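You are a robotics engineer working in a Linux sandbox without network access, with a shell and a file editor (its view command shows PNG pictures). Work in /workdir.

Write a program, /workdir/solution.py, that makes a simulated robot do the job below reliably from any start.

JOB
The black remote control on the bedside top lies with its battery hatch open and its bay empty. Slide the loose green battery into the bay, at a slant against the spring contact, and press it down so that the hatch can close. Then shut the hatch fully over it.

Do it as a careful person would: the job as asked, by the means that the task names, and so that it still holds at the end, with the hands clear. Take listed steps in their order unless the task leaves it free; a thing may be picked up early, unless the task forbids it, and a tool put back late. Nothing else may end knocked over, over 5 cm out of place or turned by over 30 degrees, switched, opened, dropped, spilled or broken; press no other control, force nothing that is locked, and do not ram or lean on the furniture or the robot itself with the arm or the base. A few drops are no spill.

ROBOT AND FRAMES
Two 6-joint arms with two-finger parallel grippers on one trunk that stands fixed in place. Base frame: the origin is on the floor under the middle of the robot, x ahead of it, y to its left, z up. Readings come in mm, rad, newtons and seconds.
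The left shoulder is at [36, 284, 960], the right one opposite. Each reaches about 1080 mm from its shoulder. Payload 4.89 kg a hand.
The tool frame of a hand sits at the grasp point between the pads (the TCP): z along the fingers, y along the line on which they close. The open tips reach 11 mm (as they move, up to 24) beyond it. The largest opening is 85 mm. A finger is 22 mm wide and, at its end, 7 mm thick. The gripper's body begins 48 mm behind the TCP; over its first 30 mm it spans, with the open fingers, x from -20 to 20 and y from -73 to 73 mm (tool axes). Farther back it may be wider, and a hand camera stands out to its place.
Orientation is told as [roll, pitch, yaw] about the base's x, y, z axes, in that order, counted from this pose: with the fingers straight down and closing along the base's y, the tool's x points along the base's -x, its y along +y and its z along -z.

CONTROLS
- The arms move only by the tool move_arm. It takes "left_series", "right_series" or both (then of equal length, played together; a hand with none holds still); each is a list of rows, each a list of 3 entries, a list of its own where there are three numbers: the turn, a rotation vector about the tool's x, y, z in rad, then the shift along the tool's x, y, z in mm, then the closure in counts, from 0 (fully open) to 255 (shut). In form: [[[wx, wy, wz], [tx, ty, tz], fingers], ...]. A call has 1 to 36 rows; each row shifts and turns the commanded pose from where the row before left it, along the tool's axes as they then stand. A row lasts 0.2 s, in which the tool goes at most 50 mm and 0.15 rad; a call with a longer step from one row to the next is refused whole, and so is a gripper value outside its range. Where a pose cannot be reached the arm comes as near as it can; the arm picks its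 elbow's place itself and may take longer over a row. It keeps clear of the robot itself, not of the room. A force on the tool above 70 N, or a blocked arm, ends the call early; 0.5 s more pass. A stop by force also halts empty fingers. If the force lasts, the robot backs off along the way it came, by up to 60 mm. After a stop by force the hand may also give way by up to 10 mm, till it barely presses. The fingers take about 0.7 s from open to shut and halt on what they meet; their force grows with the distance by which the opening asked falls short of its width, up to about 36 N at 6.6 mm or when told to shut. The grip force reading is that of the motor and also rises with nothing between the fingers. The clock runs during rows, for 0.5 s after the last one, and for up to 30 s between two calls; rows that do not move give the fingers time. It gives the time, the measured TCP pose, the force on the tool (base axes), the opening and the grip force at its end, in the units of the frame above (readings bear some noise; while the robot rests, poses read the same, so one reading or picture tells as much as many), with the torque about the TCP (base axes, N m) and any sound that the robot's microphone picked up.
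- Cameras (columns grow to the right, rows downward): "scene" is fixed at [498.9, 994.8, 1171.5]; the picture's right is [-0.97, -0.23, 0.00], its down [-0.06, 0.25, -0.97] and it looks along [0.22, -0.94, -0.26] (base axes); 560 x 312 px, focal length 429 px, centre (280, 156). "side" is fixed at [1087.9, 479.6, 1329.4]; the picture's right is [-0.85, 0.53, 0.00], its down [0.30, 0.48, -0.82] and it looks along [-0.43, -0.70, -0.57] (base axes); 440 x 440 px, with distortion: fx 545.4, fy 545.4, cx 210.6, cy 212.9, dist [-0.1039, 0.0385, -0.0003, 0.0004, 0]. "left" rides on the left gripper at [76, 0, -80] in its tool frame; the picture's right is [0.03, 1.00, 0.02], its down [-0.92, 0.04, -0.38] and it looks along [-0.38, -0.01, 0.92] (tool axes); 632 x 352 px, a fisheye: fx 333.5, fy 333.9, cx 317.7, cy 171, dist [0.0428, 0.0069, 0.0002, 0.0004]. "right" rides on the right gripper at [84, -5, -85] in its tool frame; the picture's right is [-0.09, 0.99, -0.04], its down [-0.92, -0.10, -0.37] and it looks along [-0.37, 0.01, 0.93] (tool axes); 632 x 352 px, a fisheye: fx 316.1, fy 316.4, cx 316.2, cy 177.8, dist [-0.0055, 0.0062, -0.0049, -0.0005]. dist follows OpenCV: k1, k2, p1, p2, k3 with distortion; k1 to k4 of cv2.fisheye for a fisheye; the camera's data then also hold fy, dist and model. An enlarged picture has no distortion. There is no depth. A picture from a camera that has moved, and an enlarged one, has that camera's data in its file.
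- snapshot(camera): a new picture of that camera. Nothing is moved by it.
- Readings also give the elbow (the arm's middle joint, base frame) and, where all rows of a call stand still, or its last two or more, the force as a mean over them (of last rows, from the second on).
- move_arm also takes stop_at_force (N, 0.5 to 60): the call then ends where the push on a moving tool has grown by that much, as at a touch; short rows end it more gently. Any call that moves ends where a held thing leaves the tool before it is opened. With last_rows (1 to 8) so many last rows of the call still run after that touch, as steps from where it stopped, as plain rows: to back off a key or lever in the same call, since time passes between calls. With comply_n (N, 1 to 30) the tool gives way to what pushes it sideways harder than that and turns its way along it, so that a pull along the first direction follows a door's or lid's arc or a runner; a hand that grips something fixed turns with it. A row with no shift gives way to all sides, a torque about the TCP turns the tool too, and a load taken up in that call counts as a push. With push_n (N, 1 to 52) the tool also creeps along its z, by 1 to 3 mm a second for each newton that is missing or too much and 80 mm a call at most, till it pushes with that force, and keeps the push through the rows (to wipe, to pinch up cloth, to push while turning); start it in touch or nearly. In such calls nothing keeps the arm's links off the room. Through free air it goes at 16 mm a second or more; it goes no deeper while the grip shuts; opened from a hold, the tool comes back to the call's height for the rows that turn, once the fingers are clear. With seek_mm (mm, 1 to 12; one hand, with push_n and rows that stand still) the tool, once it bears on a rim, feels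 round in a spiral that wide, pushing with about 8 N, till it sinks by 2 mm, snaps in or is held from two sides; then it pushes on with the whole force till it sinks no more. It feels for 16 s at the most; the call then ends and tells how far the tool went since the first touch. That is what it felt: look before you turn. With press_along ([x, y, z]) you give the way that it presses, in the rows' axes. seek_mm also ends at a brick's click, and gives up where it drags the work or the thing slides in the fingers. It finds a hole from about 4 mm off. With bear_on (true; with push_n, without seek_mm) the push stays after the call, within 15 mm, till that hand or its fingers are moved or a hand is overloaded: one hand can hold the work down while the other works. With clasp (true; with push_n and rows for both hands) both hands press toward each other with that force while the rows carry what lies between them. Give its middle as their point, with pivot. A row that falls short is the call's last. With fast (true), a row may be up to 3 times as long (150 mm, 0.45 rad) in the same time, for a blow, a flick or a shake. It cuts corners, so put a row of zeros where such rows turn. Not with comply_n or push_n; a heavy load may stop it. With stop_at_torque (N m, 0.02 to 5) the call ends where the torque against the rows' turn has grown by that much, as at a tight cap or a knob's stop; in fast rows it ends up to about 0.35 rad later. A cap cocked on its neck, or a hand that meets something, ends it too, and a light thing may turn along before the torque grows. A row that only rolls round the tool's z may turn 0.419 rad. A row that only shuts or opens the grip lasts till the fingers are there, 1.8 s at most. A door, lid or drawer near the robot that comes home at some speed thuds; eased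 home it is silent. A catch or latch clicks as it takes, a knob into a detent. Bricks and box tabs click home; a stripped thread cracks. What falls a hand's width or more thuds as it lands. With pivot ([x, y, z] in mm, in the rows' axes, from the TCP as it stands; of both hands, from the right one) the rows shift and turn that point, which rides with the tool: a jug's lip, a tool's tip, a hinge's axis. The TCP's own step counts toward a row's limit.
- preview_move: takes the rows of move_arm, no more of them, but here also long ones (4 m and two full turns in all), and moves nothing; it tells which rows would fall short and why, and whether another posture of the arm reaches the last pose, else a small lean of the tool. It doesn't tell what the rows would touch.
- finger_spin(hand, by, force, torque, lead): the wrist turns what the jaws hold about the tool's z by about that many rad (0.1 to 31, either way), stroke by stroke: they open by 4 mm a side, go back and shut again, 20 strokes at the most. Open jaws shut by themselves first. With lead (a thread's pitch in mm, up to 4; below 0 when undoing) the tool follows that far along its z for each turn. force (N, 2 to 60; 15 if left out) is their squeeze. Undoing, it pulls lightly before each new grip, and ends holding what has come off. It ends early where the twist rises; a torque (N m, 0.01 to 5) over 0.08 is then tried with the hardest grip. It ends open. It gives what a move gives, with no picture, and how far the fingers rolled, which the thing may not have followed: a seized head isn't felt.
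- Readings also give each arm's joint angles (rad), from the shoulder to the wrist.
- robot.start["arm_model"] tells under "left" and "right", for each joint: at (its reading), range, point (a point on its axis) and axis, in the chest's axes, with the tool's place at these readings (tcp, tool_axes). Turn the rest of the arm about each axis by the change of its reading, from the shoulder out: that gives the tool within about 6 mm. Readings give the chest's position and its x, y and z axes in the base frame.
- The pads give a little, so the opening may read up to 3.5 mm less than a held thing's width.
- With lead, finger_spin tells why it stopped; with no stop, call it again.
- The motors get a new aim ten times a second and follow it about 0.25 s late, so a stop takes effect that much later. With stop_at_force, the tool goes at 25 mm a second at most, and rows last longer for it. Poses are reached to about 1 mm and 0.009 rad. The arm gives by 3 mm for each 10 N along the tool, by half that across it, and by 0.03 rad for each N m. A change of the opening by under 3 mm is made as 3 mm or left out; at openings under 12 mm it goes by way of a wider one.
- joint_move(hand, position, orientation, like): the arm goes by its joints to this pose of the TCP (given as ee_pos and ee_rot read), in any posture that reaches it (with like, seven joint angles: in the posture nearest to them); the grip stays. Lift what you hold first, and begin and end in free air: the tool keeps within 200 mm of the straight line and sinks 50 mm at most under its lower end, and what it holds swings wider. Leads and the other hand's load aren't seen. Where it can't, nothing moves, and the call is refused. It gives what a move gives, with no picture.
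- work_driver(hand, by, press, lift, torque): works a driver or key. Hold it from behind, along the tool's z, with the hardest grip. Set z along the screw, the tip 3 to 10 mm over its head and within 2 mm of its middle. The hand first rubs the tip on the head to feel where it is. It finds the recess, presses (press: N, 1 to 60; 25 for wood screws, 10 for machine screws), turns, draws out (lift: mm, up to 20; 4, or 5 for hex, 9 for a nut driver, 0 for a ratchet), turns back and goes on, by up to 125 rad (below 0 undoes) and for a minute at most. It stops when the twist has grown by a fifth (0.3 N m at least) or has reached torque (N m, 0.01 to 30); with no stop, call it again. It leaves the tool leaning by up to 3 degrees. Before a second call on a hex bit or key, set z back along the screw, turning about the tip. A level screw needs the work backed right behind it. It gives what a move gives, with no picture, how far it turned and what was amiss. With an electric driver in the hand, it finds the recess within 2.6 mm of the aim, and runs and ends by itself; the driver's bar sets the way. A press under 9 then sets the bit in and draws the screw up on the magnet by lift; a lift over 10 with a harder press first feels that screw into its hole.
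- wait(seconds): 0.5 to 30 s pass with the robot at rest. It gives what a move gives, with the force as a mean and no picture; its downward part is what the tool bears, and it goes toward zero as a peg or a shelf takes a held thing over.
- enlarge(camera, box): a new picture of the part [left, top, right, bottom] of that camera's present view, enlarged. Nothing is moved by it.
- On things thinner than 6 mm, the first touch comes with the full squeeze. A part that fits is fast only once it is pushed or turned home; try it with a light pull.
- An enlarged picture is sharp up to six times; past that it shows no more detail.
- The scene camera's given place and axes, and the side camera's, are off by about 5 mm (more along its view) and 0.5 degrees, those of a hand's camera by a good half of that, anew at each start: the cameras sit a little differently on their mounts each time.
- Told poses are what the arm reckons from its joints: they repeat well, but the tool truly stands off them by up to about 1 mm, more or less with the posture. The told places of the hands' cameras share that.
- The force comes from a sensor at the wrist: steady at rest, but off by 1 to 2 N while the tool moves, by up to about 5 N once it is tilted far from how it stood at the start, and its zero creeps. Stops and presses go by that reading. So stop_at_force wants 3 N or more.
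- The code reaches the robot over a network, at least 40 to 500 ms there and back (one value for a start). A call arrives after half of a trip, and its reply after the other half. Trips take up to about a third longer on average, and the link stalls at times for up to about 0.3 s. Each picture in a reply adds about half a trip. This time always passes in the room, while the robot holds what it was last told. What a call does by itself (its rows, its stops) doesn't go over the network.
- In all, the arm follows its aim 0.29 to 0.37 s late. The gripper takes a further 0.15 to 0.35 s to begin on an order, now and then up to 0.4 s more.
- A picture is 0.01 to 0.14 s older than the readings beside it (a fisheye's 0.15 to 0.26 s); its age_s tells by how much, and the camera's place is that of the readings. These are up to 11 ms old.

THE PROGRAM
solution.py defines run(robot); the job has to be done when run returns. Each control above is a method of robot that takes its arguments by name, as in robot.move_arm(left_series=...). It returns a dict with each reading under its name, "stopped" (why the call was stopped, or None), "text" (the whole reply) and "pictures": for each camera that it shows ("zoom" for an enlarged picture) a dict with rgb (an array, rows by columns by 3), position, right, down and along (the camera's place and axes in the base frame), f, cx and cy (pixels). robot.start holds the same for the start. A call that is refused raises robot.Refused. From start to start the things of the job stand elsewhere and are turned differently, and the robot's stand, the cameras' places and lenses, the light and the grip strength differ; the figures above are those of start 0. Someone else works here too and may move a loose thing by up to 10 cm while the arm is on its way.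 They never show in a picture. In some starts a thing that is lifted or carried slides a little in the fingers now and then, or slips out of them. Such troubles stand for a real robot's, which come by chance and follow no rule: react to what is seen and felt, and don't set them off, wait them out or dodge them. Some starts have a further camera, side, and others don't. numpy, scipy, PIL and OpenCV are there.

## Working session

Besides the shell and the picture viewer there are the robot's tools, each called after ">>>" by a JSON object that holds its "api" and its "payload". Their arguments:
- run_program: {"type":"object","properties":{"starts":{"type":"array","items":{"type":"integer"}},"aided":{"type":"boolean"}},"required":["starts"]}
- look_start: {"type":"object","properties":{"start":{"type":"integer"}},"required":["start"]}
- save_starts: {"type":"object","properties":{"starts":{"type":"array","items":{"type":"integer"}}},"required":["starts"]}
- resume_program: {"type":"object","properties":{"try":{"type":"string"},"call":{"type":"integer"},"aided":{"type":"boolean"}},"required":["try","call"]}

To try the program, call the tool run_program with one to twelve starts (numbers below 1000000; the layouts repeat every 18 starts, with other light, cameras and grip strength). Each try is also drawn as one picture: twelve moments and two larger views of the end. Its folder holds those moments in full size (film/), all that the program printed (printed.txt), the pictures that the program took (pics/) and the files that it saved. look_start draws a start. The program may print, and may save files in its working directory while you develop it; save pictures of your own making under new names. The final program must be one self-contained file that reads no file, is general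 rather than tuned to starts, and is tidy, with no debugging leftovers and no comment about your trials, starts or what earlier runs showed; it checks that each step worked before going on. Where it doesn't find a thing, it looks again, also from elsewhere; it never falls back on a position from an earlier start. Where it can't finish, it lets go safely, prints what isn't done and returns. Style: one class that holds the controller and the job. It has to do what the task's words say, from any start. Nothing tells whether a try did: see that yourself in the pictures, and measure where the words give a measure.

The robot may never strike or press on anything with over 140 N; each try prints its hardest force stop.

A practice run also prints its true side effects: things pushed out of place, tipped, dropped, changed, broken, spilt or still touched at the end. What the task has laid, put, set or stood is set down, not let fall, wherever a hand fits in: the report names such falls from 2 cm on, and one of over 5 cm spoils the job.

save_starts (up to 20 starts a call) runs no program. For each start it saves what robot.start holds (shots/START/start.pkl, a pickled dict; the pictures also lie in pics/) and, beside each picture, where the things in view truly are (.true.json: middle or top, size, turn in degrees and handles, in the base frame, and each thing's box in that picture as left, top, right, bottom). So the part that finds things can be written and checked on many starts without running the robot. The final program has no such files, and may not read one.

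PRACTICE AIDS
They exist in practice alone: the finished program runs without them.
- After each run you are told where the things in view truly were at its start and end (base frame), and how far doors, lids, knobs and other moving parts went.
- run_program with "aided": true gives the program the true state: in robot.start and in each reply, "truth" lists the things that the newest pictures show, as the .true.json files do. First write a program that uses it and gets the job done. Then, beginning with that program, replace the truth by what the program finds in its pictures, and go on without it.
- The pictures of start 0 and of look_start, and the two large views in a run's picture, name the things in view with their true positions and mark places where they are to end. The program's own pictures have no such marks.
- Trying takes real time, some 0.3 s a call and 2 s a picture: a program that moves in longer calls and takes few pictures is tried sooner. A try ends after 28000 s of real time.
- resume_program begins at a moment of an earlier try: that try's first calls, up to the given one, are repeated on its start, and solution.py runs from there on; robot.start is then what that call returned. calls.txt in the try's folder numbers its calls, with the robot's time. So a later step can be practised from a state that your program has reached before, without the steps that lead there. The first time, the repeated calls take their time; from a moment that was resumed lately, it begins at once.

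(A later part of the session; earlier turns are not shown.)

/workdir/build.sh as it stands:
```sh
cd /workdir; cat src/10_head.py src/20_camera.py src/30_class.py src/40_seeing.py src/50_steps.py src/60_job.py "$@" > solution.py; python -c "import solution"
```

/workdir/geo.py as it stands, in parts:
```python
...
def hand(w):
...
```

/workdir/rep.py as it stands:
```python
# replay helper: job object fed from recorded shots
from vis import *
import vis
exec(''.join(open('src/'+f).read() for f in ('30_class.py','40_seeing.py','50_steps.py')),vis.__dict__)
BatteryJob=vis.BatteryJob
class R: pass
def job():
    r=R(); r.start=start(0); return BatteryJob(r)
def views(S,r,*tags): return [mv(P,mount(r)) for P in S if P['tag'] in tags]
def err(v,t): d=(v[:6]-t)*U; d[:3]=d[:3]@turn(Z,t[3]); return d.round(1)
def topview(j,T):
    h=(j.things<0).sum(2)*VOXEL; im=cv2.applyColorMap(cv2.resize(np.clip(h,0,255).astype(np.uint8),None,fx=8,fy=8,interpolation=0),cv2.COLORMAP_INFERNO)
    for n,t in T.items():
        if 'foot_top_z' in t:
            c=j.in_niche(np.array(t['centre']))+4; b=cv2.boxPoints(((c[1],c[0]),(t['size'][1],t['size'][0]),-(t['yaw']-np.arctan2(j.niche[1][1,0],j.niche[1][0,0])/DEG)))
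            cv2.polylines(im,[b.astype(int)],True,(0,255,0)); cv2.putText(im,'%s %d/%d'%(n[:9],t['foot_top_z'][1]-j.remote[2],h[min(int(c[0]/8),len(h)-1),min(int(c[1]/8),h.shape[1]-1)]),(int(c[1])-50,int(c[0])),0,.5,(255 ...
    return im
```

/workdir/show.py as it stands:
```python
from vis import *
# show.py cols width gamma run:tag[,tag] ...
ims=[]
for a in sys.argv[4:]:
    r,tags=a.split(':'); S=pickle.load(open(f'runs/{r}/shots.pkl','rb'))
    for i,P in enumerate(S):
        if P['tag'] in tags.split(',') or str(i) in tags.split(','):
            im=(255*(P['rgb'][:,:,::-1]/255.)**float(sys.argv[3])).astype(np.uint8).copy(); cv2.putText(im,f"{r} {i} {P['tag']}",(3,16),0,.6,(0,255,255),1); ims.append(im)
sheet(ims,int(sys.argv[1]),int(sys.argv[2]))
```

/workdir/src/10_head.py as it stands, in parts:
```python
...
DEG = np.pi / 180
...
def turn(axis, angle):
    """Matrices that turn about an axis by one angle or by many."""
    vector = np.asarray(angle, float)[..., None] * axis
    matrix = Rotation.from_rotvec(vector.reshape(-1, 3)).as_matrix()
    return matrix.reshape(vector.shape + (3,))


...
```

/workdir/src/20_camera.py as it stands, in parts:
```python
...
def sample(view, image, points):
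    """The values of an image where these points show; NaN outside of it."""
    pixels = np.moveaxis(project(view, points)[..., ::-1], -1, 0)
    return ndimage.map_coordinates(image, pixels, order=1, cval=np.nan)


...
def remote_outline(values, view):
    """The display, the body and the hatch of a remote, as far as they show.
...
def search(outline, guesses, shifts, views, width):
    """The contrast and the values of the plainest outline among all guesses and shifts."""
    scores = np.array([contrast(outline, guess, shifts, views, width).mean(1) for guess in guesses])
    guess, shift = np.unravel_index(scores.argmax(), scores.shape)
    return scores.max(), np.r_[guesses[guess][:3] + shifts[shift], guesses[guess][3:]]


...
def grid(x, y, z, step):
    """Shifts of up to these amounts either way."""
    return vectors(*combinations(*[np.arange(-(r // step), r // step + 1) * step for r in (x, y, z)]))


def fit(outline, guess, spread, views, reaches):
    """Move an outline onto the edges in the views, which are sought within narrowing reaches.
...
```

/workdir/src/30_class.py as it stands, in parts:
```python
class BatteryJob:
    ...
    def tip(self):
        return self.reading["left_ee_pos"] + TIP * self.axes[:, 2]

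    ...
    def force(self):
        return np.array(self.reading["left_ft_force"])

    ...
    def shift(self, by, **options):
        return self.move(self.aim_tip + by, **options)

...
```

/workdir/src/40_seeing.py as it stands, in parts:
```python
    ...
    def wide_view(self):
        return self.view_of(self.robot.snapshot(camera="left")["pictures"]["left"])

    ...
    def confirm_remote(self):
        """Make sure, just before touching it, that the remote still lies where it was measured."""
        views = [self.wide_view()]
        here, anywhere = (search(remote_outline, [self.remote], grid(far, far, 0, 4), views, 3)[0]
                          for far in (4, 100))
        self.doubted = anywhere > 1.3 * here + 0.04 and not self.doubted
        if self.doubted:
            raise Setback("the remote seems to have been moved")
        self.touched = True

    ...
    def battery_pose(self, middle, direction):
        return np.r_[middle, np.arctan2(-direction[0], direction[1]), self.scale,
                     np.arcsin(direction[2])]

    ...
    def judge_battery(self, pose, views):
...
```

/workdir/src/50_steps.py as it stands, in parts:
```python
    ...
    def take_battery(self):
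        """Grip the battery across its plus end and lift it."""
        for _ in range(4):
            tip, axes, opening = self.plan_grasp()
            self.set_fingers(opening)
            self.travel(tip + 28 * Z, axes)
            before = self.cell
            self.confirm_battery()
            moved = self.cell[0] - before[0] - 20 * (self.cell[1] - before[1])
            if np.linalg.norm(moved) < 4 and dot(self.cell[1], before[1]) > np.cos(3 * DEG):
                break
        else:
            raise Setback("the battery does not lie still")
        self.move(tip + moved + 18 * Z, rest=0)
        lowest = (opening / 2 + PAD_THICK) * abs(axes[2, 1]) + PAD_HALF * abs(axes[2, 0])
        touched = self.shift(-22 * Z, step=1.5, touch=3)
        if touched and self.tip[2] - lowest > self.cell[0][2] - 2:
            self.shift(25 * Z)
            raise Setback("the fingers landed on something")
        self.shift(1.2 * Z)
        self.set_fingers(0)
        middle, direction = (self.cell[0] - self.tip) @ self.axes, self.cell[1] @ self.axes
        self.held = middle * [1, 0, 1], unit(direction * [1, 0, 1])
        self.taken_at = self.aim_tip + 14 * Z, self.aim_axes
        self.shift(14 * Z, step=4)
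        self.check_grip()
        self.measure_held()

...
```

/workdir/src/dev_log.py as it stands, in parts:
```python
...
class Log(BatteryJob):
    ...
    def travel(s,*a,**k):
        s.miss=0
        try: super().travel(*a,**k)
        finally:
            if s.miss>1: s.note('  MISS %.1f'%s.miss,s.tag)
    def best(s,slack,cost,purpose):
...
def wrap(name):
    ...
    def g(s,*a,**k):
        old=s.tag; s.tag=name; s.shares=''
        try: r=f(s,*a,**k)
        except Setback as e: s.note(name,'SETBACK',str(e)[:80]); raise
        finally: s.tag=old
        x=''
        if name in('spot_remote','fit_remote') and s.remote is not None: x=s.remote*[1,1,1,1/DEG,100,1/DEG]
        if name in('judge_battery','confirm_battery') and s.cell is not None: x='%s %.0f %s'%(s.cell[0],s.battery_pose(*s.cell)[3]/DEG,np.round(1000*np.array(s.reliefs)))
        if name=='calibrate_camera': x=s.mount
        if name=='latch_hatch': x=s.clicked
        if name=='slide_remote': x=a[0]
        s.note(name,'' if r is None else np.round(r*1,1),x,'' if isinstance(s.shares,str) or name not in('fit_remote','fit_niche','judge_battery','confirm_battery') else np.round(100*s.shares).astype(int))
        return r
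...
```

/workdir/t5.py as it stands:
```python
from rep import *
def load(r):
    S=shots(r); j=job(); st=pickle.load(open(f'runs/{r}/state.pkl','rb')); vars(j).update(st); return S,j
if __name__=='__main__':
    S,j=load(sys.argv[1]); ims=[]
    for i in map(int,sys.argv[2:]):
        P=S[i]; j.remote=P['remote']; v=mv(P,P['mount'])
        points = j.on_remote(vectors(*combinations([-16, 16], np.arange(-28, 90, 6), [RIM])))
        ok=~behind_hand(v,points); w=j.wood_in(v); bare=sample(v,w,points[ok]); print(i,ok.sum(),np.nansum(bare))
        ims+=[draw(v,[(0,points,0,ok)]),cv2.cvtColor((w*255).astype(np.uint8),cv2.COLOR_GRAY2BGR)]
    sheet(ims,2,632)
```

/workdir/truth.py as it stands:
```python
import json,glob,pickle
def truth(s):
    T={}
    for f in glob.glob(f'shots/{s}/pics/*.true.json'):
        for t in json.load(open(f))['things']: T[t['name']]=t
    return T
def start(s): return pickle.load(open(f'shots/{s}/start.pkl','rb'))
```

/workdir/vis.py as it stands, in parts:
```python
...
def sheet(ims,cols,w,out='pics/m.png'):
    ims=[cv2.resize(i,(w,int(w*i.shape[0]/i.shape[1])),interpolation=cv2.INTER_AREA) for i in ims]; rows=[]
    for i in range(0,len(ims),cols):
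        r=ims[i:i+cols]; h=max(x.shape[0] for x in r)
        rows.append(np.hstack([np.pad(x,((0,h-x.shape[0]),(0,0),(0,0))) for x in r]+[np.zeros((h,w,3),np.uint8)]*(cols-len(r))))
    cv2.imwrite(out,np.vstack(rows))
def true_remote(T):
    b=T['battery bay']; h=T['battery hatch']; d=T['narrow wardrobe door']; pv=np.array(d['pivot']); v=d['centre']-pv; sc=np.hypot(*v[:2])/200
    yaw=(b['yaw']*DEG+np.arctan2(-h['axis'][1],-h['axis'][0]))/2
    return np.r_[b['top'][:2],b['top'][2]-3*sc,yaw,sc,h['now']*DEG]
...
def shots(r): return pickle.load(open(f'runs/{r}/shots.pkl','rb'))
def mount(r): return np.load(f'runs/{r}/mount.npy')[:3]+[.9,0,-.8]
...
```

View /workdir/pics/m.png

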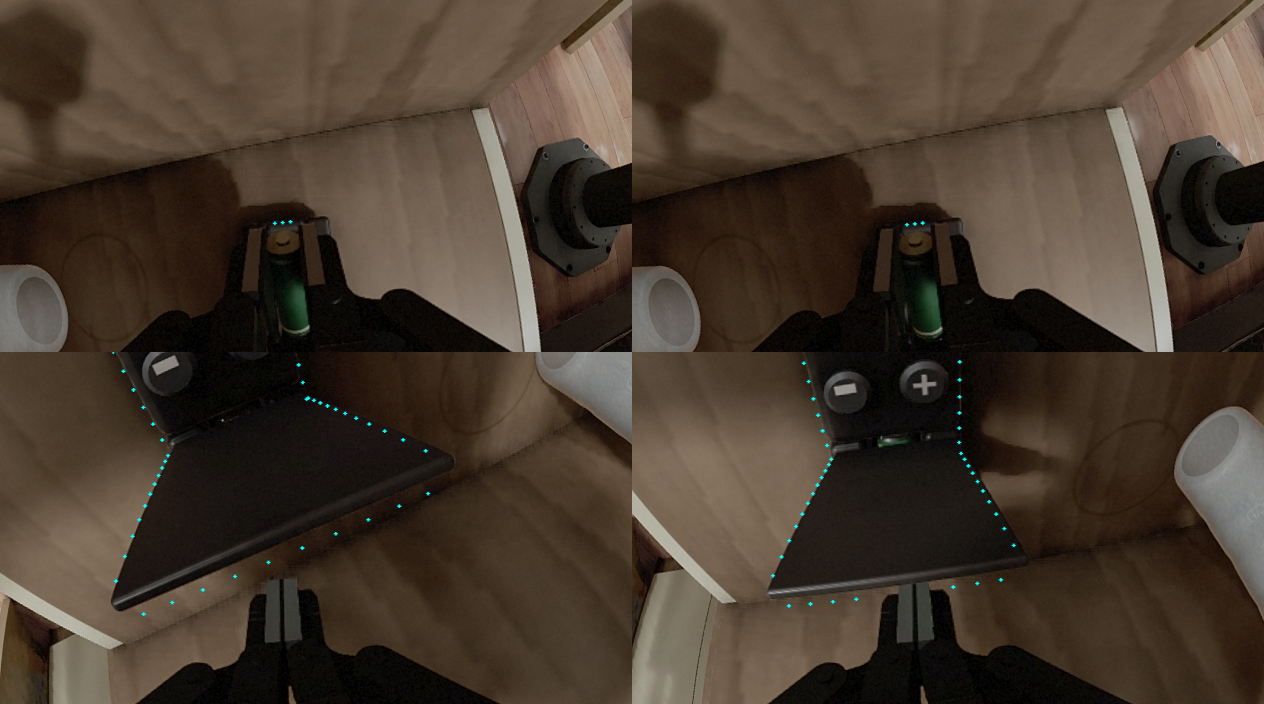

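```bash
cd /workdir && cat > t7.py <<'E'
from t5 import *
for s in (0,2,4):
    r='026_start%d'%s; S,j=load(r); T=truth(s); t=true_remote(T)
    print(s,'true',t*U,'mount',j.mount, mount('023_start%d'%s) if s else '')
    for m in [j.mount]+([mount('023_start%d'%s)] if s else []):
        for idx in ([13,14],[13,14,7,8,9,10,11,12],[7,8,9,10,11,12]):
            V=[mv(S[i],m) for i in idx]
            v,sh=fit(remote_outline,S[15]['remote'],[8,8,8,.1,.1,.1],V,(2,1,1,.5)); print('  ',len(idx),err(v,t),sh)
    for i in (13,14): v=mv(S[i],j.mount); print('   eye',((v.eye-t[:3])@turn(Z,t[3])).round())
E
python t7.py
```

```text
Traceback (most recent call last):
  File "/workdir/t7.py", line 3, in <module>
    r='026_start%d'%s; S,j=load(r); T=truth(s); t=true_remote(T)
                                                  ~~~~~~~~~~~^^^
  File "/workdir/vis.py", line 19, in true_remote
    b=T['battery bay']; h=T['battery hatch']; d=T['narrow wardrobe door']; pv=np.array(d['pivot']); v=d['centre']-pv; sc=np.hypot(*v[:2])/200
      ~^^^^^^^^^^^^^^^
KeyError: 'battery bay'
```

```bash
cd /workdir && python - <<'E'
from vis import *
print(list(truth(0))); S=shots('023_start2'); print(S[0].keys()); print([ (P['tag'],list(P.get('truth',P.get('T',{})))[:3]) for P in S[:2]])
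import glob,json
f=glob.glob('shots/0/pics/*.true.json')[0]; print(json.load(open(f))['things'][:3])
E
```

```text
['rechargeable battery', 'remote control battery bay', 'remote control battery hatch', 'lid', 'narrow wardrobe door', 'water bottle', 'remote control power key', 'remote control minus key']
dict_keys(['position', 'right', 'down', 'along', 'f', 'cx', 'cy', 'age_s', 'rgb', 'tip', 'axes', 'tag', 'truth', 'opening'])
[('start_scene', ['rechargeable battery', 'battery bay', 'battery hatch']), ('start_right', ['rechargeable battery', 'battery bay', 'battery hatch'])]
[{'name': 'rechargeable battery', 'centre': [806.0, 65.0, 721.0], 'size': [15.0, 54.0, 14.0], 'yaw': -146.0, 'tilt': 0, 'foot_top_z': [713.0, 728.0], 'box': [203, 357, 242, 379]}, {'name': 'remote control battery bay', 'top': [927.0, -158.0, 717.0], 'size': [20.0, 62.0], 'yaw': -22.0}, {'name': 'remote control battery hatch', 'centre': [943.0, -119.0, 772.0], 'handles': [[947.0, -108.0, 805.0]], 'moves': 'turns', 'axis': [-0.93, 0.37, 0.0], 'pivot': [938.0, -130.0, 737.0], 'now': 110.0, 'shut_open': [0.0, 110.0], 'box': [58, 286, 94, 313]}]
```

```bash
cd /workdir && sed -i "s/T\[t\['name'\]\]=t/T[t['name'].replace('remote control ','')]=t/" truth.py && python t7.py
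```

```text
0 true [ 927.   -158.    713.81  -21.85  106.42  110.  ] mount [-0.81 -0.56 -3.35] 
   2 [-1.4  2.4  1.  -0.4 -0.7 -0.3] [0.96 0.61 0.78]
   8 [-1.2  2.2  1.  -0.4 -1.  -0.3] [0.94 0.81 0.62]
   6 [-0.8  1.5  0.8 -0.3 -1.  -0.4] [0.83 0.85 0.57]
   eye [-86.  51. 224.]
   eye [-126.  151.  168.]
2 true [916.   -25.   714.92  -3.72 102.59 110.  ] mount [-1.64  2.97 -0.14] [-1.35  2.64 -0.35]
   2 [-1.3 -0.2  1.8 -0.1 -0.9 -0.1] [0.98 0.59 0.65]
   8 [-1.1 -0.3  1.6 -0.1 -0.8 -0.1] [0.95 0.59 0.57]
   6 [-0.9 -0.9  1.3 -0.2 -0.5 -0.1] [0.97 0.59 0.54]
   2 [-1.4 -0.7  1.5 -0.1 -0.7 -0.1] [0.98 0.57 0.65]
   8 [-1.3 -0.7  1.3 -0.1 -0.6 -0.1] [0.96 0.59 0.57]
   6 [-1.2 -1.1  1.  -0.2 -0.4 -0.1] [0.96 0.59 0.54]
   eye [-112.   23.  214.]
   eye [-94. 113. 215.]
4 true [907.   -14.   766.89  -8.81 103.74 105.4 ] mount [ 2.73  0.41 -2.46] [ 2.74  0.3  -0.07]
   2 [-0.   0.5  0.5 -0.   0.1 -0.2] [0.98 0.89 0.96]
   8 [ 0.1  0.5  0.7  0.1 -0.1 -0.2] [0.99 0.88 0.73]
   6 [ 0.5 -0.   0.7  0.1 -0.3 -0. ] [0.95 0.88 0.64]
   2 [-0.6  0.6  0.1 -0.1 -0.8 -0.2] [0.98 0.85 0.96]
   8 [-0.3  0.5  0.1  0.  -0.8 -0.2] [0.97 0.87 0.71]
   6 [ 0.3  0.3 -0.1  0.1 -0.7 -0.1] [0.93 0.89 0.61]
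   eye [-112.   15.  210.]
   eye [-97. 162. 185.]
```

```bash
cd /workdir && python - <<'E'
p='src/40_seeing.py'; s=open(p).read()
s=s.replace('''        views = [self.wide_view()]
        here, anywhere = (search(remote_outline, [self.remote], grid(far, far, 0, 4), views, 3)[0]
                          for far in (4, 100))
        self.doubted = anywhere > 1.3 * here + 0.04 and not self.doubted
''','''        view = self.wide_view()
        shown = sum(np.isfinite(sample(view, image, points[seen])).sum()
                    for image, points, _, seen in remote_outline(self.remote, view))
        here, anywhere = (search(remote_outline, [self.remote], grid(far, far, 0, 4), [view], 3)[0]
                          for far in (4, 100))
        self.doubted = shown >= 12 and anywhere > 1.3 * here + 0.04 and not self.doubted
        self.shares = np.array([shown / 100, here, anywhere])
''')
open(p,'w').write(s)
p='src/50_steps.py'; s=open(p).read()
s=s.replace('''        self.shift(1.2 * Z)
''','''        self.shares = np.array([self.tip[2] - lowest, self.remote[2], self.force[2], opening, lowest]) / 10
        self.shift(1.2 * Z)
''')
open(p,'w').write(s)
p='src/dev_log.py'; s=open(p).read()
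s=s.replace("not in('fit_remote',","not in('take_battery','confirm_remote','fit_remote',").replace("s.miss>1:","s.miss>2:").replace("s.tag=name; s.shares=''","s.tag=name; s.shares=getattr(s,'shares','')")
open(p,'w').write(s)
E
sh build.sh src/dev_log.py
```

```text
(no output)
```

>>> {"api": "run_program", "payload": {"starts": [1,3,6,8,11,12]}}

```text
start 1: the program ran to its end; ended at 298 s after 126 calls; force stops 0; side effects: none; picture: runs/027_start1/film.png
truly, at the start (base frame, mm): rechargeable battery middle [720.0, 184.0, 701.0], turned 115.0 degrees; remote control battery bay top [811.0, 61.0, 697.0], turned -9.0 degrees; remote control battery hatch middle [817.0, 103.0, 752.0], turned to 110.0 degrees (shut 0.0, open 110.0); narrow wardrobe door middle [699.0, -410.0, 1172.0], turned to 0.0 degrees (shut 0.0, open 88.0); remote control power key middle [823.0, 141.0, 719.0], slid to -0.0 (shut 0.0, open 2.0); remote control minus key middle [807.0, 116.0, 719.0], slid to -0.0 (shut 0.0, open 2.0); remote control middle [818.0, 108.0, 705.0], turned -9.0 degrees; remote control plus key middle [831.0, 112.0, 719.0], slid to -0.0 (shut 0.0, open 2.0); remote control spring contact middle [815.0, 88.0, 706.0], slid to -0.0 (shut 0.0, open 3.0)
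truly, at the end (base frame, mm): rechargeable battery middle [810.0, 74.0, 704.0], turned -8.0 degrees; remote control battery bay top [810.0, 75.0, 697.0], turned -8.0 degrees; remote control battery hatch middle [809.0, 67.0, 716.0], turned to -0.0 degrees (shut 0.0, open 110.0); narrow wardrobe door middle [699.0, -410.0, 1172.0], turned to 0.0 degrees (shut 0.0, open 88.0); remote control power key middle [821.0, 155.0, 719.0], slid to -0.0 (shut 0.0, open 2.0); remote control minus key middle [806.0, 129.0, 719.0], slid to -0.0 (shut 0.0, open 2.0); remote control middle [817.0, 121.0, 705.0], turned -8.0 degrees; remote control plus key middle [829.0, 126.0, 719.0], slid to -0.0 (shut 0.0, open 2.0); remote control spring contact middle [814.0, 102.0, 706.0], slid to 1.0 (shut 0.0, open 3.0)
truly, parts that move: remote control battery hatch turns from 0 (shut) to 110 (open) degrees: 110 at the start, -0 to 110 on the way, -0 at the end; narrow wardrobe door turns from 0 (shut) to 88 (open) degrees: 0 at the start, 0 to 0 on the way, 0 at the end; remote control power key slides from 0 (shut) to 2 (open) mm: -0 at the start, -0 to -0 on the way, -0 at the end; remote control minus key slides from 0 (shut) to 2 (open) mm: -0 at the start, -0 to -0 on the way, -0 at the end; remote control plus key slides from 0 (shut) to 2 (open) mm: -0 at the start, -0 to -0 on the way, -0 at the end; remote control spring contact slides from 0 (shut) to 3 (open) mm: -0 at the start, -0 to 3.2 on the way, 1 at the end; right bedside drawer slides from 0 (shut) to 299 (open) mm: 0 at the start, 0 to 0 on the way, 0 at the end; right bedside door turns from 0 (shut) to 88 (open) degrees: 0 at the start, 0 to 0 on the way, 0 at the end
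r0.2 r-1.1 Done: the battery is in its bay and the hatch is shut.

start 3: the program ran to its end; ended at 334 s after 148 calls; force stops 0; side effects: none; picture: runs/027_start3/film.png
truly, at the start (base frame, mm): rechargeable battery middle [845.0, 122.0, 705.0], turned -106.0 degrees; remote control battery bay top [941.0, -6.0, 701.0], turned 7.0 degrees; remote control battery hatch middle [937.0, 32.0, 751.0], turned to 110.0 degrees (shut 0.0, open 110.0); narrow wardrobe door middle [723.0, -413.0, 1169.0], turned to 0.0 degrees (shut 0.0, open 88.0)
truly, at the end (base frame, mm): rechargeable battery middle [933.0, 4.0, 708.0], turned -9.0 degrees; remote control battery bay top [932.0, 4.0, 701.0], turned -10.0 degrees; remote control battery hatch middle [930.0, -3.0, 719.0], turned to -0.0 degrees (shut 0.0, open 110.0); narrow wardrobe door middle [723.0, -413.0, 1169.0], turned to 0.0 degrees (shut 0.0, open 88.0)
truly, parts that move: remote control battery hatch turns from 0 (shut) to 110 (open) degrees: 110 at the start, -0 to 110 on the way, -0 at the end; narrow wardrobe door turns from 0 (shut) to 88 (open) degrees: 0 at the start, 0 to 0 on the way, 0 at the end; remote control power key slides from 0 (shut) to 2 (open) mm: -0 at the start, -0 to -0 on the way, -0 at the end; remote control minus key slides from 0 (shut) to 2 (open) mm: -0 at the start, -0 to -0 on the way, -0 at the end; remote control plus key slides from 0 (shut) to 2 (open) mm: -0 at the start, -0 to -0 on the way, -0 at the end; right bedside drawer slides from 0 (shut) to 270 (open) mm: 0 at the start, 0 to 0 on the way, 0 at the end; remote control spring contact slides from 0 (shut) to 3 (open) mm: -0 at the start, -0 to 2.9 on the way, 0.9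 at the end; right bedside door turns from 0 (shut) to 88 (open) degrees: 0 at the start, 0 to 0 on the way, 0 at the end
Setback: the battery is no longer where it lay
r1.0 r-3.4 Done: the battery is in its bay and the hatch is shut.

start 6: the program ran to its end; ended at 376 s after 154 calls; force stops 0; side effects: none; picture: runs/027_start6/film.png
truly, at the start (base frame, mm): rechargeable battery middle [879.0, 198.0, 695.0], turned 119.0 degrees; remote control battery bay top [967.0, -33.0, 691.0], turned -18.0 degrees; remote control battery hatch middle [978.0, 3.0, 742.0], turned to 110.0 degrees (shut 0.0, open 110.0); conditioner bottle flip lid middle [835.0, -23.0, 886.0], turned to -0.0 degrees (shut 0.0, open 150.0); narrow wardrobe door middle [737.0, -361.0, 1154.0], turned to 0.0 degrees (shut 0.0, open 88.0); conditioner bottle middle [834.0, -23.0, 785.0], turned 136.0 degrees; remote control minus key middle [971.0, 16.0, 711.0], slid to -0.0 (shut 0.0, open 2.0)
truly, at the end (base frame, mm): rechargeable battery middle [958.0, -22.0, 698.0], turned -34.0 degrees; remote control battery bay top [956.0, -21.0, 691.0], turned -35.0 degrees; remote control battery hatch middle [952.0, -26.0, 709.0], turned to -0.0 degrees (shut 0.0, open 110.0); conditioner bottle flip lid middle [835.0, -23.0, 886.0], turned to -0.0 degrees (shut 0.0, open 150.0); narrow wardrobe door middle [737.0, -361.0, 1154.0], turned to 0.0 degrees (shut 0.0, open 88.0); conditioner bottle middle [834.0, -23.0, 785.0], turned 136.0 degrees; remote control spring contact middle [971.0, 0.0, 699.0], slid to 1.3 (shut 0.0, open 3.0); remote control minus key middle [976.0, 25.0, 711.0], slid to -0.0 (shut 0.0, open 2.0)
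truly, parts that move: remote control battery hatch turns from 0 (shut) to 110 (open) degrees: 110 at the start, -0 to 110 on the way, -0 at the end; conditioner bottle flip lid turns from 0 (shut) to 150 (open) degrees: -0 at the start, -0 to -0 on the way, -0 at the end; narrow wardrobe door turns from 0 (shut) to 88 (open) degrees: 0 at the start, 0 to 0 on the way, 0 at the end; remote control minus key slides from 0 (shut) to 2 (open) mm: -0 at the start, -0 to -0 on the way, -0 at the end; remote control power key slides from 0 (shut) to 2 (open) mm: -0 at the start, -0 to -0 on the way, -0 at the end; remote control plus key slides from 0 (shut) to 2 (open) mm: -0 at the start, -0 to -0 on the way, -0 at the end; right bedside drawer slides from 0 (shut) to 270 (open) mm: 0 at the start, 0 to 0 on the way, 0 at the end; remote control spring contact slides from 0 (shut) to 3 (open) mm: -0 at the start, -0 to 2.9 on the way, 1.3 at the end
r-2.2 r-2.8 Done: the battery is in its bay and the hatch is shut.

start 8: the program ran to its end; ended at 306 s after 127 calls; force stops 0; side effects: none; picture: runs/027_start8/film.png
truly, at the start (base frame, mm): rechargeable battery middle [769.0, 77.0, 697.0], turned -19.0 degrees; remote control battery bay top [870.0, -7.0, 693.0], turned 4.0 degrees; remote control battery hatch middle [867.0, 33.0, 746.0], turned to 110.0 degrees (shut 0.0, open 110.0); narrow wardrobe door middle [657.0, -438.0, 1157.0], turned to 0.0 degrees (shut 0.0, open 88.0)
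truly, at the end (base frame, mm): rechargeable battery middle [871.0, 1.0, 700.0], turned 5.0 degrees; remote control battery bay top [868.0, 1.0, 693.0], turned 4.0 degrees; remote control battery hatch middle [869.0, -6.0, 712.0], turned to -0.0 degrees (shut 0.0, open 110.0); narrow wardrobe door middle [657.0, -438.0, 1157.0], turned to 0.0 degrees (shut 0.0, open 88.0)
truly, parts that move: remote control battery hatch turns from 0 (shut) to 110 (open) degrees: 110 at the start, -0 to 110 on the way, -0 at the end; narrow wardrobe door turns from 0 (shut) to 88 (open) degrees: 0 at the start, 0 to 0 on the way, 0 at the end; remote control minus key slides from 0 (shut) to 2 (open) mm: -0 at the start, -0 to -0 on the way, -0 at the end; remote control power key slides from 0 (shut) to 2 (open) mm: -0 at the start, -0 to -0 on the way, -0 at the end; remote control plus key slides from 0 (shut) to 2 (open) mm: -0 at the start, -0 to -0 on the way, -0 at the end; right bedside drawer slides from 0 (shut) to 290 (open) mm: 0 at the start, 0 to 0 on the way, 0 at the end; remote control spring contact slides from 0 (shut) to 3 (open) mm: -0 at the start, -0 to 3.1 on the way, 1.2 at the end; right bedside door turns from 0 (shut) to 88 (open) degrees: 0 at the start, 0 to 0 on the way, 0 at the end
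r-0.6 r-1.4 Done: the battery is in its bay and the hatch is shut.

start 11: the program ran to its end; ended at 1907 s after 633 calls; force stops 0; side effects: none; picture: runs/027_start11/film.png
truly, at the start (base frame, mm): rechargeable battery middle [744.0, 7.0, 675.0], turned -160.0 degrees; remote control battery bay top [853.0, -116.0, 671.0], turned -17.0 degrees; remote control battery hatch middle [863.0, -81.0, 720.0], turned to 110.0 degrees (shut 0.0, open 110.0); narrow wardrobe door middle [669.0, -419.0, 1130.0], turned to 0.0 degrees (shut 0.0, open 88.0); remote control power key middle [873.0, -49.0, 690.0], slid to -0.0 (shut 0.0, open 2.0); remote control minus key middle [856.0, -69.0, 690.0], slid to -0.0 (shut 0.0, open 2.0); remote control middle [865.0, -77.0, 678.0], turned -17.0 degrees; remote control plus key middle [876.0, -75.0, 690.0], slid to -0.0 (shut 0.0, open 2.0)
truly, at the end (base frame, mm): rechargeable battery middle [813.0, -115.0, 675.0], turned -31.0 degrees; remote control battery bay top [853.0, -116.0, 671.0], turned -16.0 degrees; remote control battery hatch middle [864.0, -81.0, 720.0], turned to 110.0 degrees (shut 0.0, open 110.0); narrow wardrobe door middle [669.0, -419.0, 1130.0], turned to 0.0 degrees (shut 0.0, open 88.0); remote control power key middle [873.0, -49.0, 690.0], slid to -0.0 (shut 0.0, open 2.0); remote control minus key middle [857.0, -69.0, 690.0], slid to -0.0 (shut 0.0, open 2.0); remote control spring contact middle [860.0, -94.0, 679.0], slid to -0.0 (shut 0.0, open 3.0); remote control middle [865.0, -77.0, 678.0], turned -16.0 degrees; remote control plus key middle [876.0, -75.0, 690.0], slid to -0.0 (shut 0.0, open 2.0)
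truly, parts that move: remote control battery hatch turns from 0 (shut) to 110 (open) degrees: 110 at the start, 110 to 110 on the way, 110 at the end; narrow wardrobe door turns from 0 (shut) to 88 (open) degrees: 0 at the start, 0 to 0 on the way, 0 at the end; remote control power key slides from 0 (shut) to 2 (open) mm: -0 at the start, -0 to -0 on the way, -0 at the end; remote control minus key slides from 0 (shut) to 2 (open) mm: -0 at the start, -0 to -0 on the way, -0 at the end; remote control plus key slides from 0 (shut) to 2 (open) mm: -0 at the start, -0 to -0 on the way, -0 at the end; remote control spring contact slides from 0 (shut) to 3 (open) mm: -0 at the start, -0 to -0 on the way, -0 at the end; right bedside drawer slides from 0 (shut) to 260 (open) mm: 0 at the start, 0 to 0 on the way, 0 at the end; right bedside door turns from 0 (shut) to 88 (open) degrees: 0 at the start, 0 to 0 on the way, 0 at the end
Setback: stopped in row 5 (left hand): the held thing left the tool; the commanded pose is now the measured one
Setback: stopped in row 20 (left hand): the held thing left the tool; the commanded pose is now the measured one
Setback: there is no room to take the battery
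Setback: there is no room to take the battery
Setback: there is no room to take the battery
Setback: there is no room to take the battery
Setback: there is no room to take the battery
Setback: there is no room to take the battery
Setback: there is no room to take the battery
Setback: there is no room to take the battery
Setback: there is no room to take the battery
Setback: there is no room to take the battery
Setback: there is no room to take the battery
Setback: there is no room to take the battery
Setback: there is no room to take the battery
Setback: there is no room to take the battery
Setback: there is no room to take the battery
Setback: there is no room to take the battery
Setback: there is no room to take the battery
Setback: there is no room to take the battery
Setback: there is no room to take the battery
Setback: there is no room to take the battery
Setback: there is no room to take the battery
Setback: there is no room to take the battery
Setback: there is no room to take the battery
Setback: there is no room to take the battery
Setback: there is no room to take the battery
Setback: there is no room to take the battery
Setback: there is no room to take the battery
Setback: there is no room to take the battery
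Not done: the battery is not seated in its bay, and the hatch is not shut.

start 12: the program ran to its end; ended at 359 s after 136 calls; force stops 0; side effects: none; picture: runs/027_start12/film.png
truly, at the start (base frame, mm): rechargeable battery middle [739.0, 195.0, 625.0], turned -177.0 degrees; remote control battery bay top [854.0, 65.0, 621.0], turned 14.0 degrees; remote control battery hatch middle [845.0, 102.0, 671.0], turned to 110.0 degrees (shut 0.0, open 110.0); narrow wardrobe door middle [699.0, -350.0, 1045.0], turned to 0.0 degrees (shut 0.0, open 88.0); remote control power key middle [837.0, 136.0, 641.0], slid to -0.0 (shut 0.0, open 2.0); remote control minus key middle [832.0, 110.0, 641.0], slid to -0.0 (shut 0.0, open 2.0); remote control plus key middle [853.0, 115.0, 641.0], slid to -0.0 (shut 0.0, open 2.0); remote control middle [844.0, 107.0, 628.0], turned 14.0 degrees
truly, at the end (base frame, mm): rechargeable battery middle [853.0, 68.0, 628.0], turned 14.0 degrees; remote control battery bay top [853.0, 68.0, 621.0], turned 12.0 degrees; remote control battery hatch middle [855.0, 61.0, 639.0], turned to -0.0 degrees (shut 0.0, open 110.0); narrow wardrobe door middle [699.0, -350.0, 1045.0], turned to 0.0 degrees (shut 0.0, open 88.0); remote control power key middle [837.0, 139.0, 641.0], slid to -0.0 (shut 0.0, open 2.0); remote control minus key middle [832.0, 113.0, 641.0], slid to -0.0 (shut 0.0, open 2.0); remote control plus key middle [853.0, 117.0, 641.0], slid to -0.0 (shut 0.0, open 2.0); remote control middle [844.0, 110.0, 628.0], turned 12.0 degrees; remote control spring contact middle [848.0, 93.0, 629.0], slid to 1.3 (shut 0.0, open 3.0)
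truly, parts that move: remote control battery hatch turns from 0 (shut) to 110 (open) degrees: 110 at the start, -0 to 110 on the way, -0 at the end; narrow wardrobe door turns from 0 (shut) to 88 (open) degrees: 0 at the start, 0 to 0 on the way, 0 at the end; remote control power key slides from 0 (shut) to 2 (open) mm: -0 at the start, -0 to -0 on the way, -0 at the end; remote control minus key slides from 0 (shut) to 2 (open) mm: -0 at the start, -0 to -0 on the way, -0 at the end; remote control plus key slides from 0 (shut) to 2 (open) mm: -0 at the start, -0 to -0 on the way, -0 at the end; right bedside drawer slides from 0 (shut) to 270 (open) mm: 0 at the start, 0 to 0 on the way, 0 at the end; remote control spring contact slides from 0 (shut) to 3 (open) mm: -0 at the start, -0 to 2.9 on the way, 1.3 at the end; right bedside door turns from 0 (shut) to 88 (open) degrees: 0 at the start, 0 to 0 on the way, 0 at the end
r-0.9 r-0.8 Done: the battery is in its bay and the hatch is shut.
```

```bash
cd /workdir; for s in 1 3 6 8 11 12; do echo == $s; grep -E 'calibrate|take_battery  |judge|TIGHT|MISS|SETBACK|fit_remote 0|measure_held [1-9]' runs/027_start$s/log.txt | head -12|cut -c1-130; grep fit_remote runs/027_start$s/log.txt | head -1;  python -c "
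from vis import *
print('   true',true_remote(truth($s))*U)"; grep confirm_remote runs/027_start$s/log.txt | sed 's/.*\[/[/' | tr '\n' ' '; echo; done; python show.py 4 400 .7 027_start11:17,18,19,20,25,26,27,28,29,30,31,32
```

```text
== 1
    3 #4 calibrate_camera 1 [ 3.2  0.4 -0.4] 
   78 #17 judge_battery 1 [719.4 184.5 701.5] 115 [ 5. 88.] [96 94 94]
   78 #17   TIGHT take the battery 0.42
   97 #19 take_battery   [6931 6935    4  300   46]
   58 #15 fit_remote 1 [809.9  62.1 693.5  -9.4 106.7 109.8] [98 83 88]
   true [811.    61.   693.8   -8.81 106.57 110.  ]
[17 24 24] [39 45 45] [45 28 35] [51 36 40] [142  64  64] [118  81  81] [115  82  82] 
== 3
    3 #4 calibrate_camera 1 [ 0.9  0.1 -0.3] 
   68 #17 judge_battery 1 [845.5 122.7 705.1] -107 [70. 17.] [96 94 96]
   80 #18 confirm_battery SETBACK the battery is no longer where it lay
   80 #18 take_battery SETBACK the battery is no longer where it lay
  112 #24 judge_battery 1 [858.4  44.2 705.2] -109 [84. 20.] [96 94 96]
  130 #26 take_battery   [6971 6982    9  300    0]
   54 #15 fit_remote 1 [941.5  -4.8 698.2   6.6  96.2 109.9] [98 97 82]
   true [941.    -6.   698.11   6.96  96.33 110.  ]
[ 3 12 18] [37 46 46] [118  69  69] [119  63  63] [148  60  60] [127  80  80] [74 77 77] 
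== 6
    3 #4 calibrate_camera 1 [0.7 2.1 2.1] 
   76 #17 judge_battery 1 [878.5 198.9 695.1] 119 [11. 50.] [96 94 96]
  127 #22 take_battery   [6877 6881    0  300   19]
  142 #23 measure_held 1.2  
   59 #15 fit_remote 1 [966.4 -31.4 688.1 -18.4  96.4 109.5] [98 79 73]
   true [967.   -33.   688.1  -17.76  96.51 110.  ]
[60 51 51] [14 17 19] [49 46 46] [68 35 35] [84 62 62] [149  72  72] [121  81  81] [44 43 43] [49 48 48] 
== 8
    3 #4 calibrate_camera 1 [-3.4  3.   3.1] 
   77 #17 judge_battery 1 [769.1  77.8 697.2] -19 [56.  3.] [96 94 94]
  100 #19 take_battery   [6895 6898    9  300    0]
   60 #15 fit_remote 1 [869.7  -7.3 689.8   3.8 103.4 110.1] [98 95 93]
   true [870.    -7.   689.89   4.   103.6  110.  ]
[ 4 15 15] [40 47 47] [58 46 46] [51 52 52] [137  49  49] [118  82  82] [117  77  77] 
== 11
    2 #4 calibrate_camera 1 [-0.8  4.1  5. ] 
   68 #17 judge_battery 0  [0 0 0]
   93 #21 judge_battery 1 [777.7 -53.1 676.5] -158 [63. 22.] [54 72 70]
  115 #23 take_battery   [6682 6709    4  300    0]
  117 #23 insert_battery SETBACK stopped in row 5 (left hand): the held thing left the tool; the commanded pose i
  150 #29 judge_battery 1 [765.3 -69.9 676.5] -163 [82. 20.] [80 84 80]
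  171 #31 take_battery   [6683 6709   19  300    0]
  177 #31 insert_battery SETBACK stopped in row 20 (left hand): the held thing left the tool; the commanded pose 
  211 #37 judge_battery 0 [ 812.3 -114.4  676.8] -30 [20. 14.] [70 72 88]
  238 #41 judge_battery 1 [ 812.8 -114.7  676.4] -29 [20.  8.] [54 70 80]
  238 #41 take_battery SETBACK there is no room to take the battery
  277 #47 judge_battery 0 [ 812.4 -114.6  677. ] -29 [20. 17.] [60 66 84]
   53 #15 fit_remote 1 [ 852.9 -114.5  670.9  -16.8   92.   109.7] [98 87 96]
   true [ 853.   -116.    668.21  -16.9    93.01  110.  ]

== 12
    4 #4 calibrate_camera 1 [-3.2  3.3 -1.6] 
   83 #17 judge_battery 0  [26 64 74]
  112 #21 judge_battery 1 [737.8 195.8 624.8] -177 [58.  7.] [48 64 66]
  112 #21   TIGHT take the battery 0.29
  140 #23 take_battery   [6163 6175   -1  300   46]
   63 #15 fit_remote 1 [854.1  64.4 617.5  13.7  96.9 110.3] [98 72 82]
   true [854.    65.   618.12  13.95  96.06 110.  ]
[16 25 25] [48 52 52] [53 54 54] [48 50 50] [149  58  58] [116  80  80] [118  76  76] 
```

View /workdir/pics/m.png

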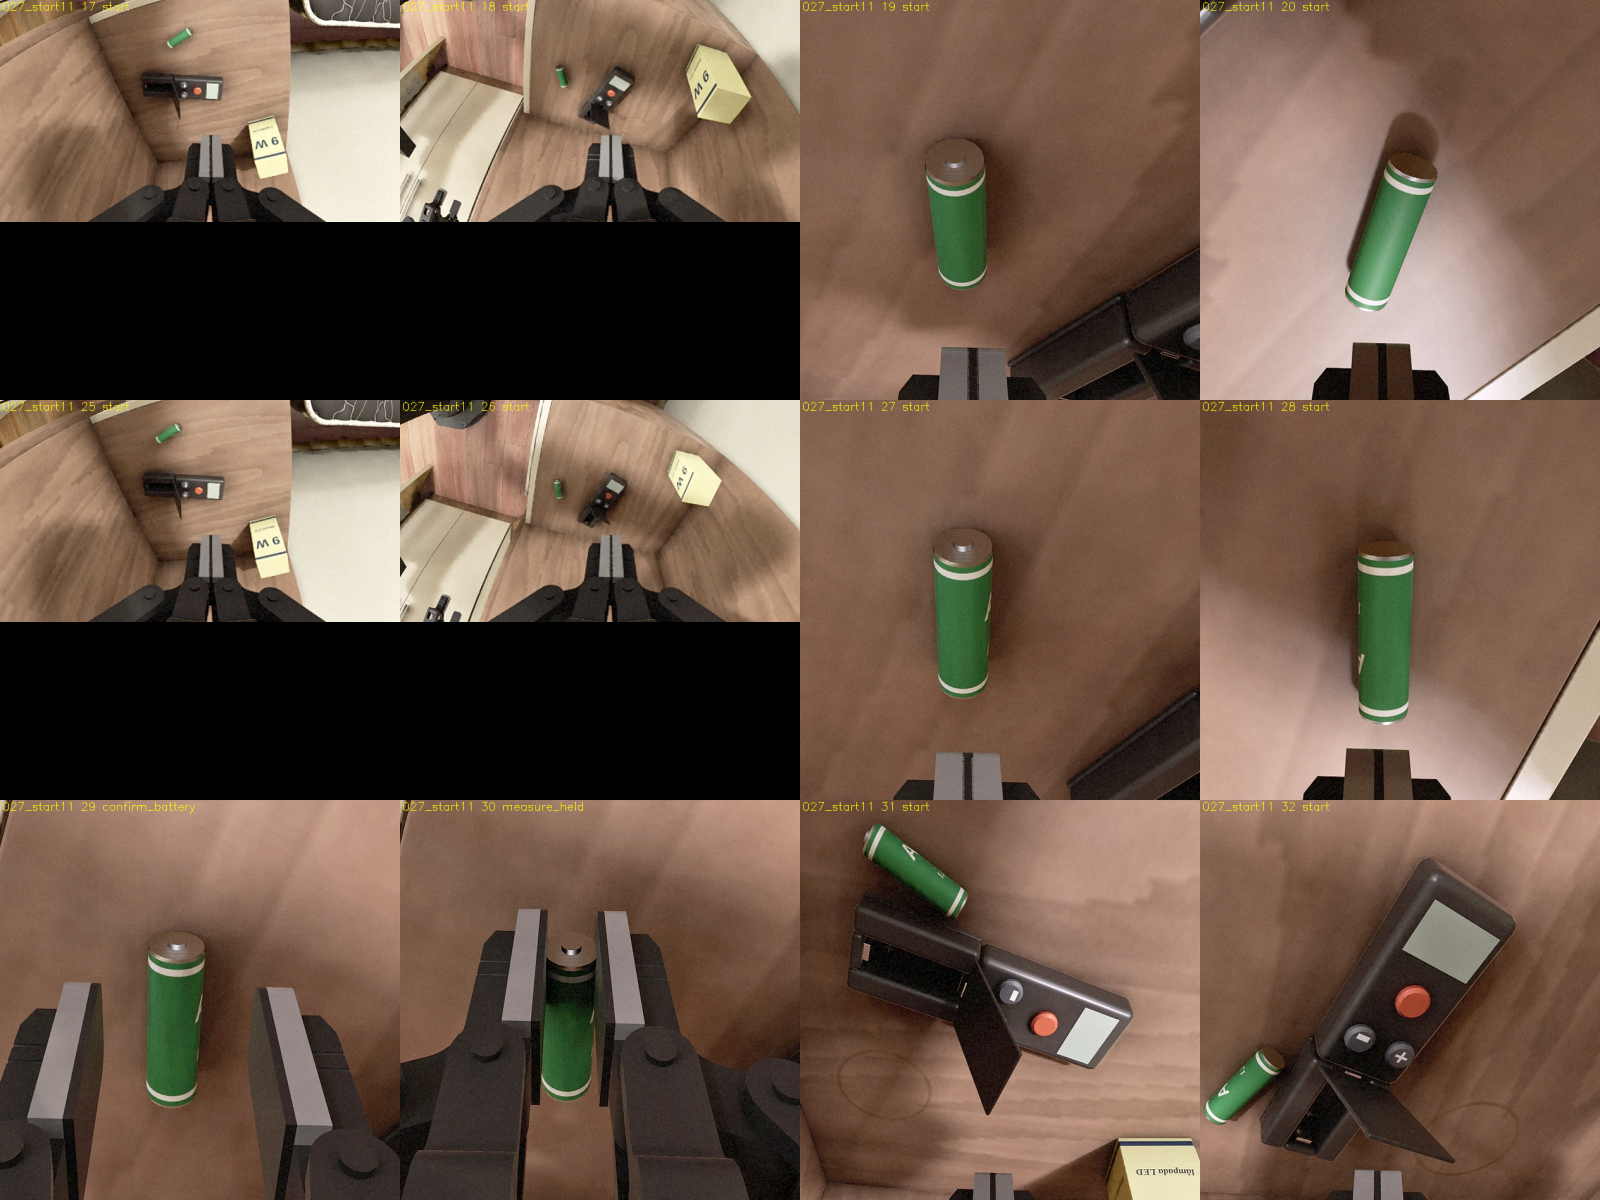

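```bash
cd /workdir && cat > t8.py <<'E'
from t5 import *
def tilted(outline):
    def w(values,view):
        R=turn(view.hand@values[-3:],1); c=view.tip-25*view.hand[:,2]
        return [(im,c+(p-c)@R,n,s) for im,p,n,s in outline(values[:-3],view)]
    return w
def mv2(P,m,tilt):
    v=mv(P,m); R=turn(v.hand@tilt,1); c=v.tip-25*v.hand[:,2]; v.eye=c+R@(v.eye-c); v.axes=R@v.axes; return v
RR=['026_start%d'%s for s in (0,2,4)]+['027_start%d'%s for s in (1,3,6,8,11,12)]
if __name__=='__main__':
  for r in RR:
    s=int(r.split('start')[1]); S,j=load(r); T=truth(s); t=true_remote(T); print(s,'mount',j.mount)
    V=[mv(S[i],j.mount) for i in (1,2,3)]
    v,sh=fit(tilted(pad_outline),np.r_[V[0].tip,0,0,0],[5,5,5,.02,.02,.02],V,(1,.5,.5)); print('   pad',(v[:3]-V[0].tip)@V[0].hand,v[3:]/DEG,sh)
    for idx in ([13,14],[13,14,4,5,6,7,8,9,10,11,12]):
        V=[mv(S[i],j.mount) for i in idx]; k=.015 if len(idx)>2 else 1e-6
        v,sh=fit(tilted(remote_outline),np.r_[S[15]['remote'],0,0,0],[8,8,8,.1,.1,.1,k,k,k],V,(2,1,1,.5)); print('  ',len(idx),err(v,t),v[6:]/DEG,sh,end=' ')
        b=(19,20) if s==11 else (15,16); c=S[b[1]+1]['cell'] if s!=12 else S[21]['cell']; j.remote=v[:6]
        ok=j.judge_battery(j.battery_pose(*c),[mv2(S[i],j.mount,v[6:]) for i in b]); print(j.shares,np.round(1e3*np.array(j.reliefs)),'%.1f'%(j.cell[0][2]-t[2]-7.1*t[4]))
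E
python t8.py
```

```text
0 mount [-0.81 -0.56 -3.35]
   pad [-0.04  0.02 -0.03] [0.22 0.16 0.16] [0.96 0.96]
   2 [-1.4  2.4  1.  -0.4 -0.7 -0.3] [ 0.  0. -0.] [0.96 0.61 0.78] [0.96 0.92 0.92] [20. 60.] 0.7
   11 [-1.1  2.2  0.7 -0.2 -0.9 -0.3] [ 0.01  0.06 -0.18] [0.85 0.81 0.52] [0.96 0.94 0.86] [20. 60.] 0.6
2 mount [-1.64  2.97 -0.14]
   pad [-0.07 -0.33 -0.05] [-0.25  0.28 -0.16] [0.96 0.96]
   2 [-1.3 -0.2  1.8 -0.1 -0.9 -0.1] [-0.  0.  0.] [0.98 0.59 0.65] [0.96 0.96 0.94] [ 6. 53.] 0.4
   11 [-1.1 -0.1  0.8 -0.3 -0.5 -0.3] [-0.11  0.1   0.17] [0.98 0.66 0.41] [0.96 0.96 0.96] [ 6. 51.] 0.2
4 mount [ 2.73  0.41 -2.46]
   pad [-0.03 -0.03 -0.01] [-0.29  0.17 -0.04] [0.96 0.96]
   2 [-0.   0.5  0.5 -0.   0.1 -0.2] [ 0. -0.  0.] [0.98 0.89 0.96] [0.96 0.96 0.94] [ 5. 41.] 0.5
   11 [-0.1  0.6  0.6 -0.  -0.1 -0.3] [-0.    0.05  0.04] [0.98 0.89 0.65] [0.96 0.96 0.94] [ 5. 42.] 0.4
1 mount [ 3.16  0.39 -0.42]
   pad [ 0.02 -0.    0.03] [ 0.08 -0.06  0.16] [0.96 0.94]
   2 [-1.2  0.9 -0.3 -0.6  0.1 -0.2] [-0.  0. -0.] [0.98 0.83 0.88] [0.96 0.94 0.94] [ 5. 88.] 0.2
   11 [-0.7  1.4 -0.4 -0.3 -0.2 -0.5] [-0.16 -0.07 -0.23] [0.99 0.89 0.75] [0.96 0.94 0.96] [ 5. 85.] 0.3
3 mount [ 0.86  0.1  -0.28]
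   pad [ 0.   -0.01 -0.01] [-0.11  0.02 -0.  ] [0.96 0.96]
   2 [ 0.6  1.1  0.1 -0.3 -0.2 -0.1] [ 0.  0. -0.] [0.98 0.97 0.82] [0.96 0.96 0.94] [17. 66.] 0.2
   11 [ 0.7  1.4  0.1  0.  -0.5 -0.2] [-0.03  0.1  -0.39] [0.98 0.9  0.83] [0.96 0.9  0.94] [18. 66.] 0.1
6 mount [0.66 2.05 2.1 ]
   pad [-0.06 -0.19 -0.06] [0.24 0.29 0.23] [0.96 0.96]
   2 [-1.   1.3  0.  -0.6 -0.1 -0.5] [-0.  0.  0.] [0.98 0.79 0.73] [0.96 0.94 0.96] [11. 50.] 0.2
   11 [-1.2  2.3  0.7 -0.3 -0.8 -0.6] [-0.28 -0.17 -0.37] [0.95 0.83 0.45] [0.96 0.94 0.96] [11. 50.] 0.5
8 mount [-3.35  3.04  3.13]
   pad [-0.07 -0.   -0.1 ] [-0.06  0.35 -0.07] [0.96 0.96]
   2 [-0.4 -0.2 -0.1 -0.2 -0.2  0.1] [-0.  0. -0.] [0.98 0.95 0.93] [0.96 0.94 0.94] [ 3. 67.] -0.0
   11 [-0.2  1.1  0.4  0.3 -1.  -0.4] [-0.35  0.02 -0.58] [0.98 0.92 0.91] [0.96 0.96 0.94] [ 3. 65.] 0.0
11 mount [-0.85  4.07  5.04]
   pad [-0.11 -0.37 -0.15] [0.33 0.46 0.17] [0.96 0.96]
   2 [-0.5  1.4  2.7  0.1 -1.  -0.3] [ 0.  0. -0.] [0.98 0.87 0.96] [0.54 0.74 0.72] [28. 59.] 1.7
   11 [-0.4  0.9  1.9  0.  -0.8 -0.2] [ 0.17  0.04 -0.07] [0.95 0.92 0.74] [0.92 0.88 0.92] [20. 62.] 1.2
12 mount [-3.23  3.33 -1.63]
   pad [-0.04 -0.02  0.  ] [-0.34  0.11 -0.24] [0.87 0.96]
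   2 [-0.  -0.6 -0.6 -0.2  0.8  0.2] [-0.  0.  0.] [0.98 0.72 0.82] [0.48 0.66 0.7 ] [ 8. 48.] -0.1
   11 [ 0.4  1.3  0.3  0.1 -0.1 -0.1] [-0.55 -0.18 -0.32] [0.99 0.81 0.79] [0.96 0.96 0.96] [ 7. 56.] 0.5
```

```bash
cd /workdir && cat > t9.py <<'E'
from t8 import *
ims=[]
for r in RR:
    if '11' in r: continue
    S,j=load(r); i=max(k for k,P in enumerate(S) if P['tag']=='confirm_remote' and P['remote'][5]>1.7)
    L=open(f'runs/{r}/log.txt').read().split('\n'); a=[int(l.split('#')[1].split()[0]) for l in L if ' press_battery ' in l and 'MISS' not in l][-1]; b=[int(l.split('#')[1].split()[0]) for l in L if ' lever_battery ' in l and 'MISS' not in l][-1]
    for k in (b,a,a+1): ims.append((255*(S[k]['rgb'][:,:,::-1]/255.)**.7).astype(np.uint8))
sheet(ims,6,310)
E
python t9.py
```

```text
(no output)
```

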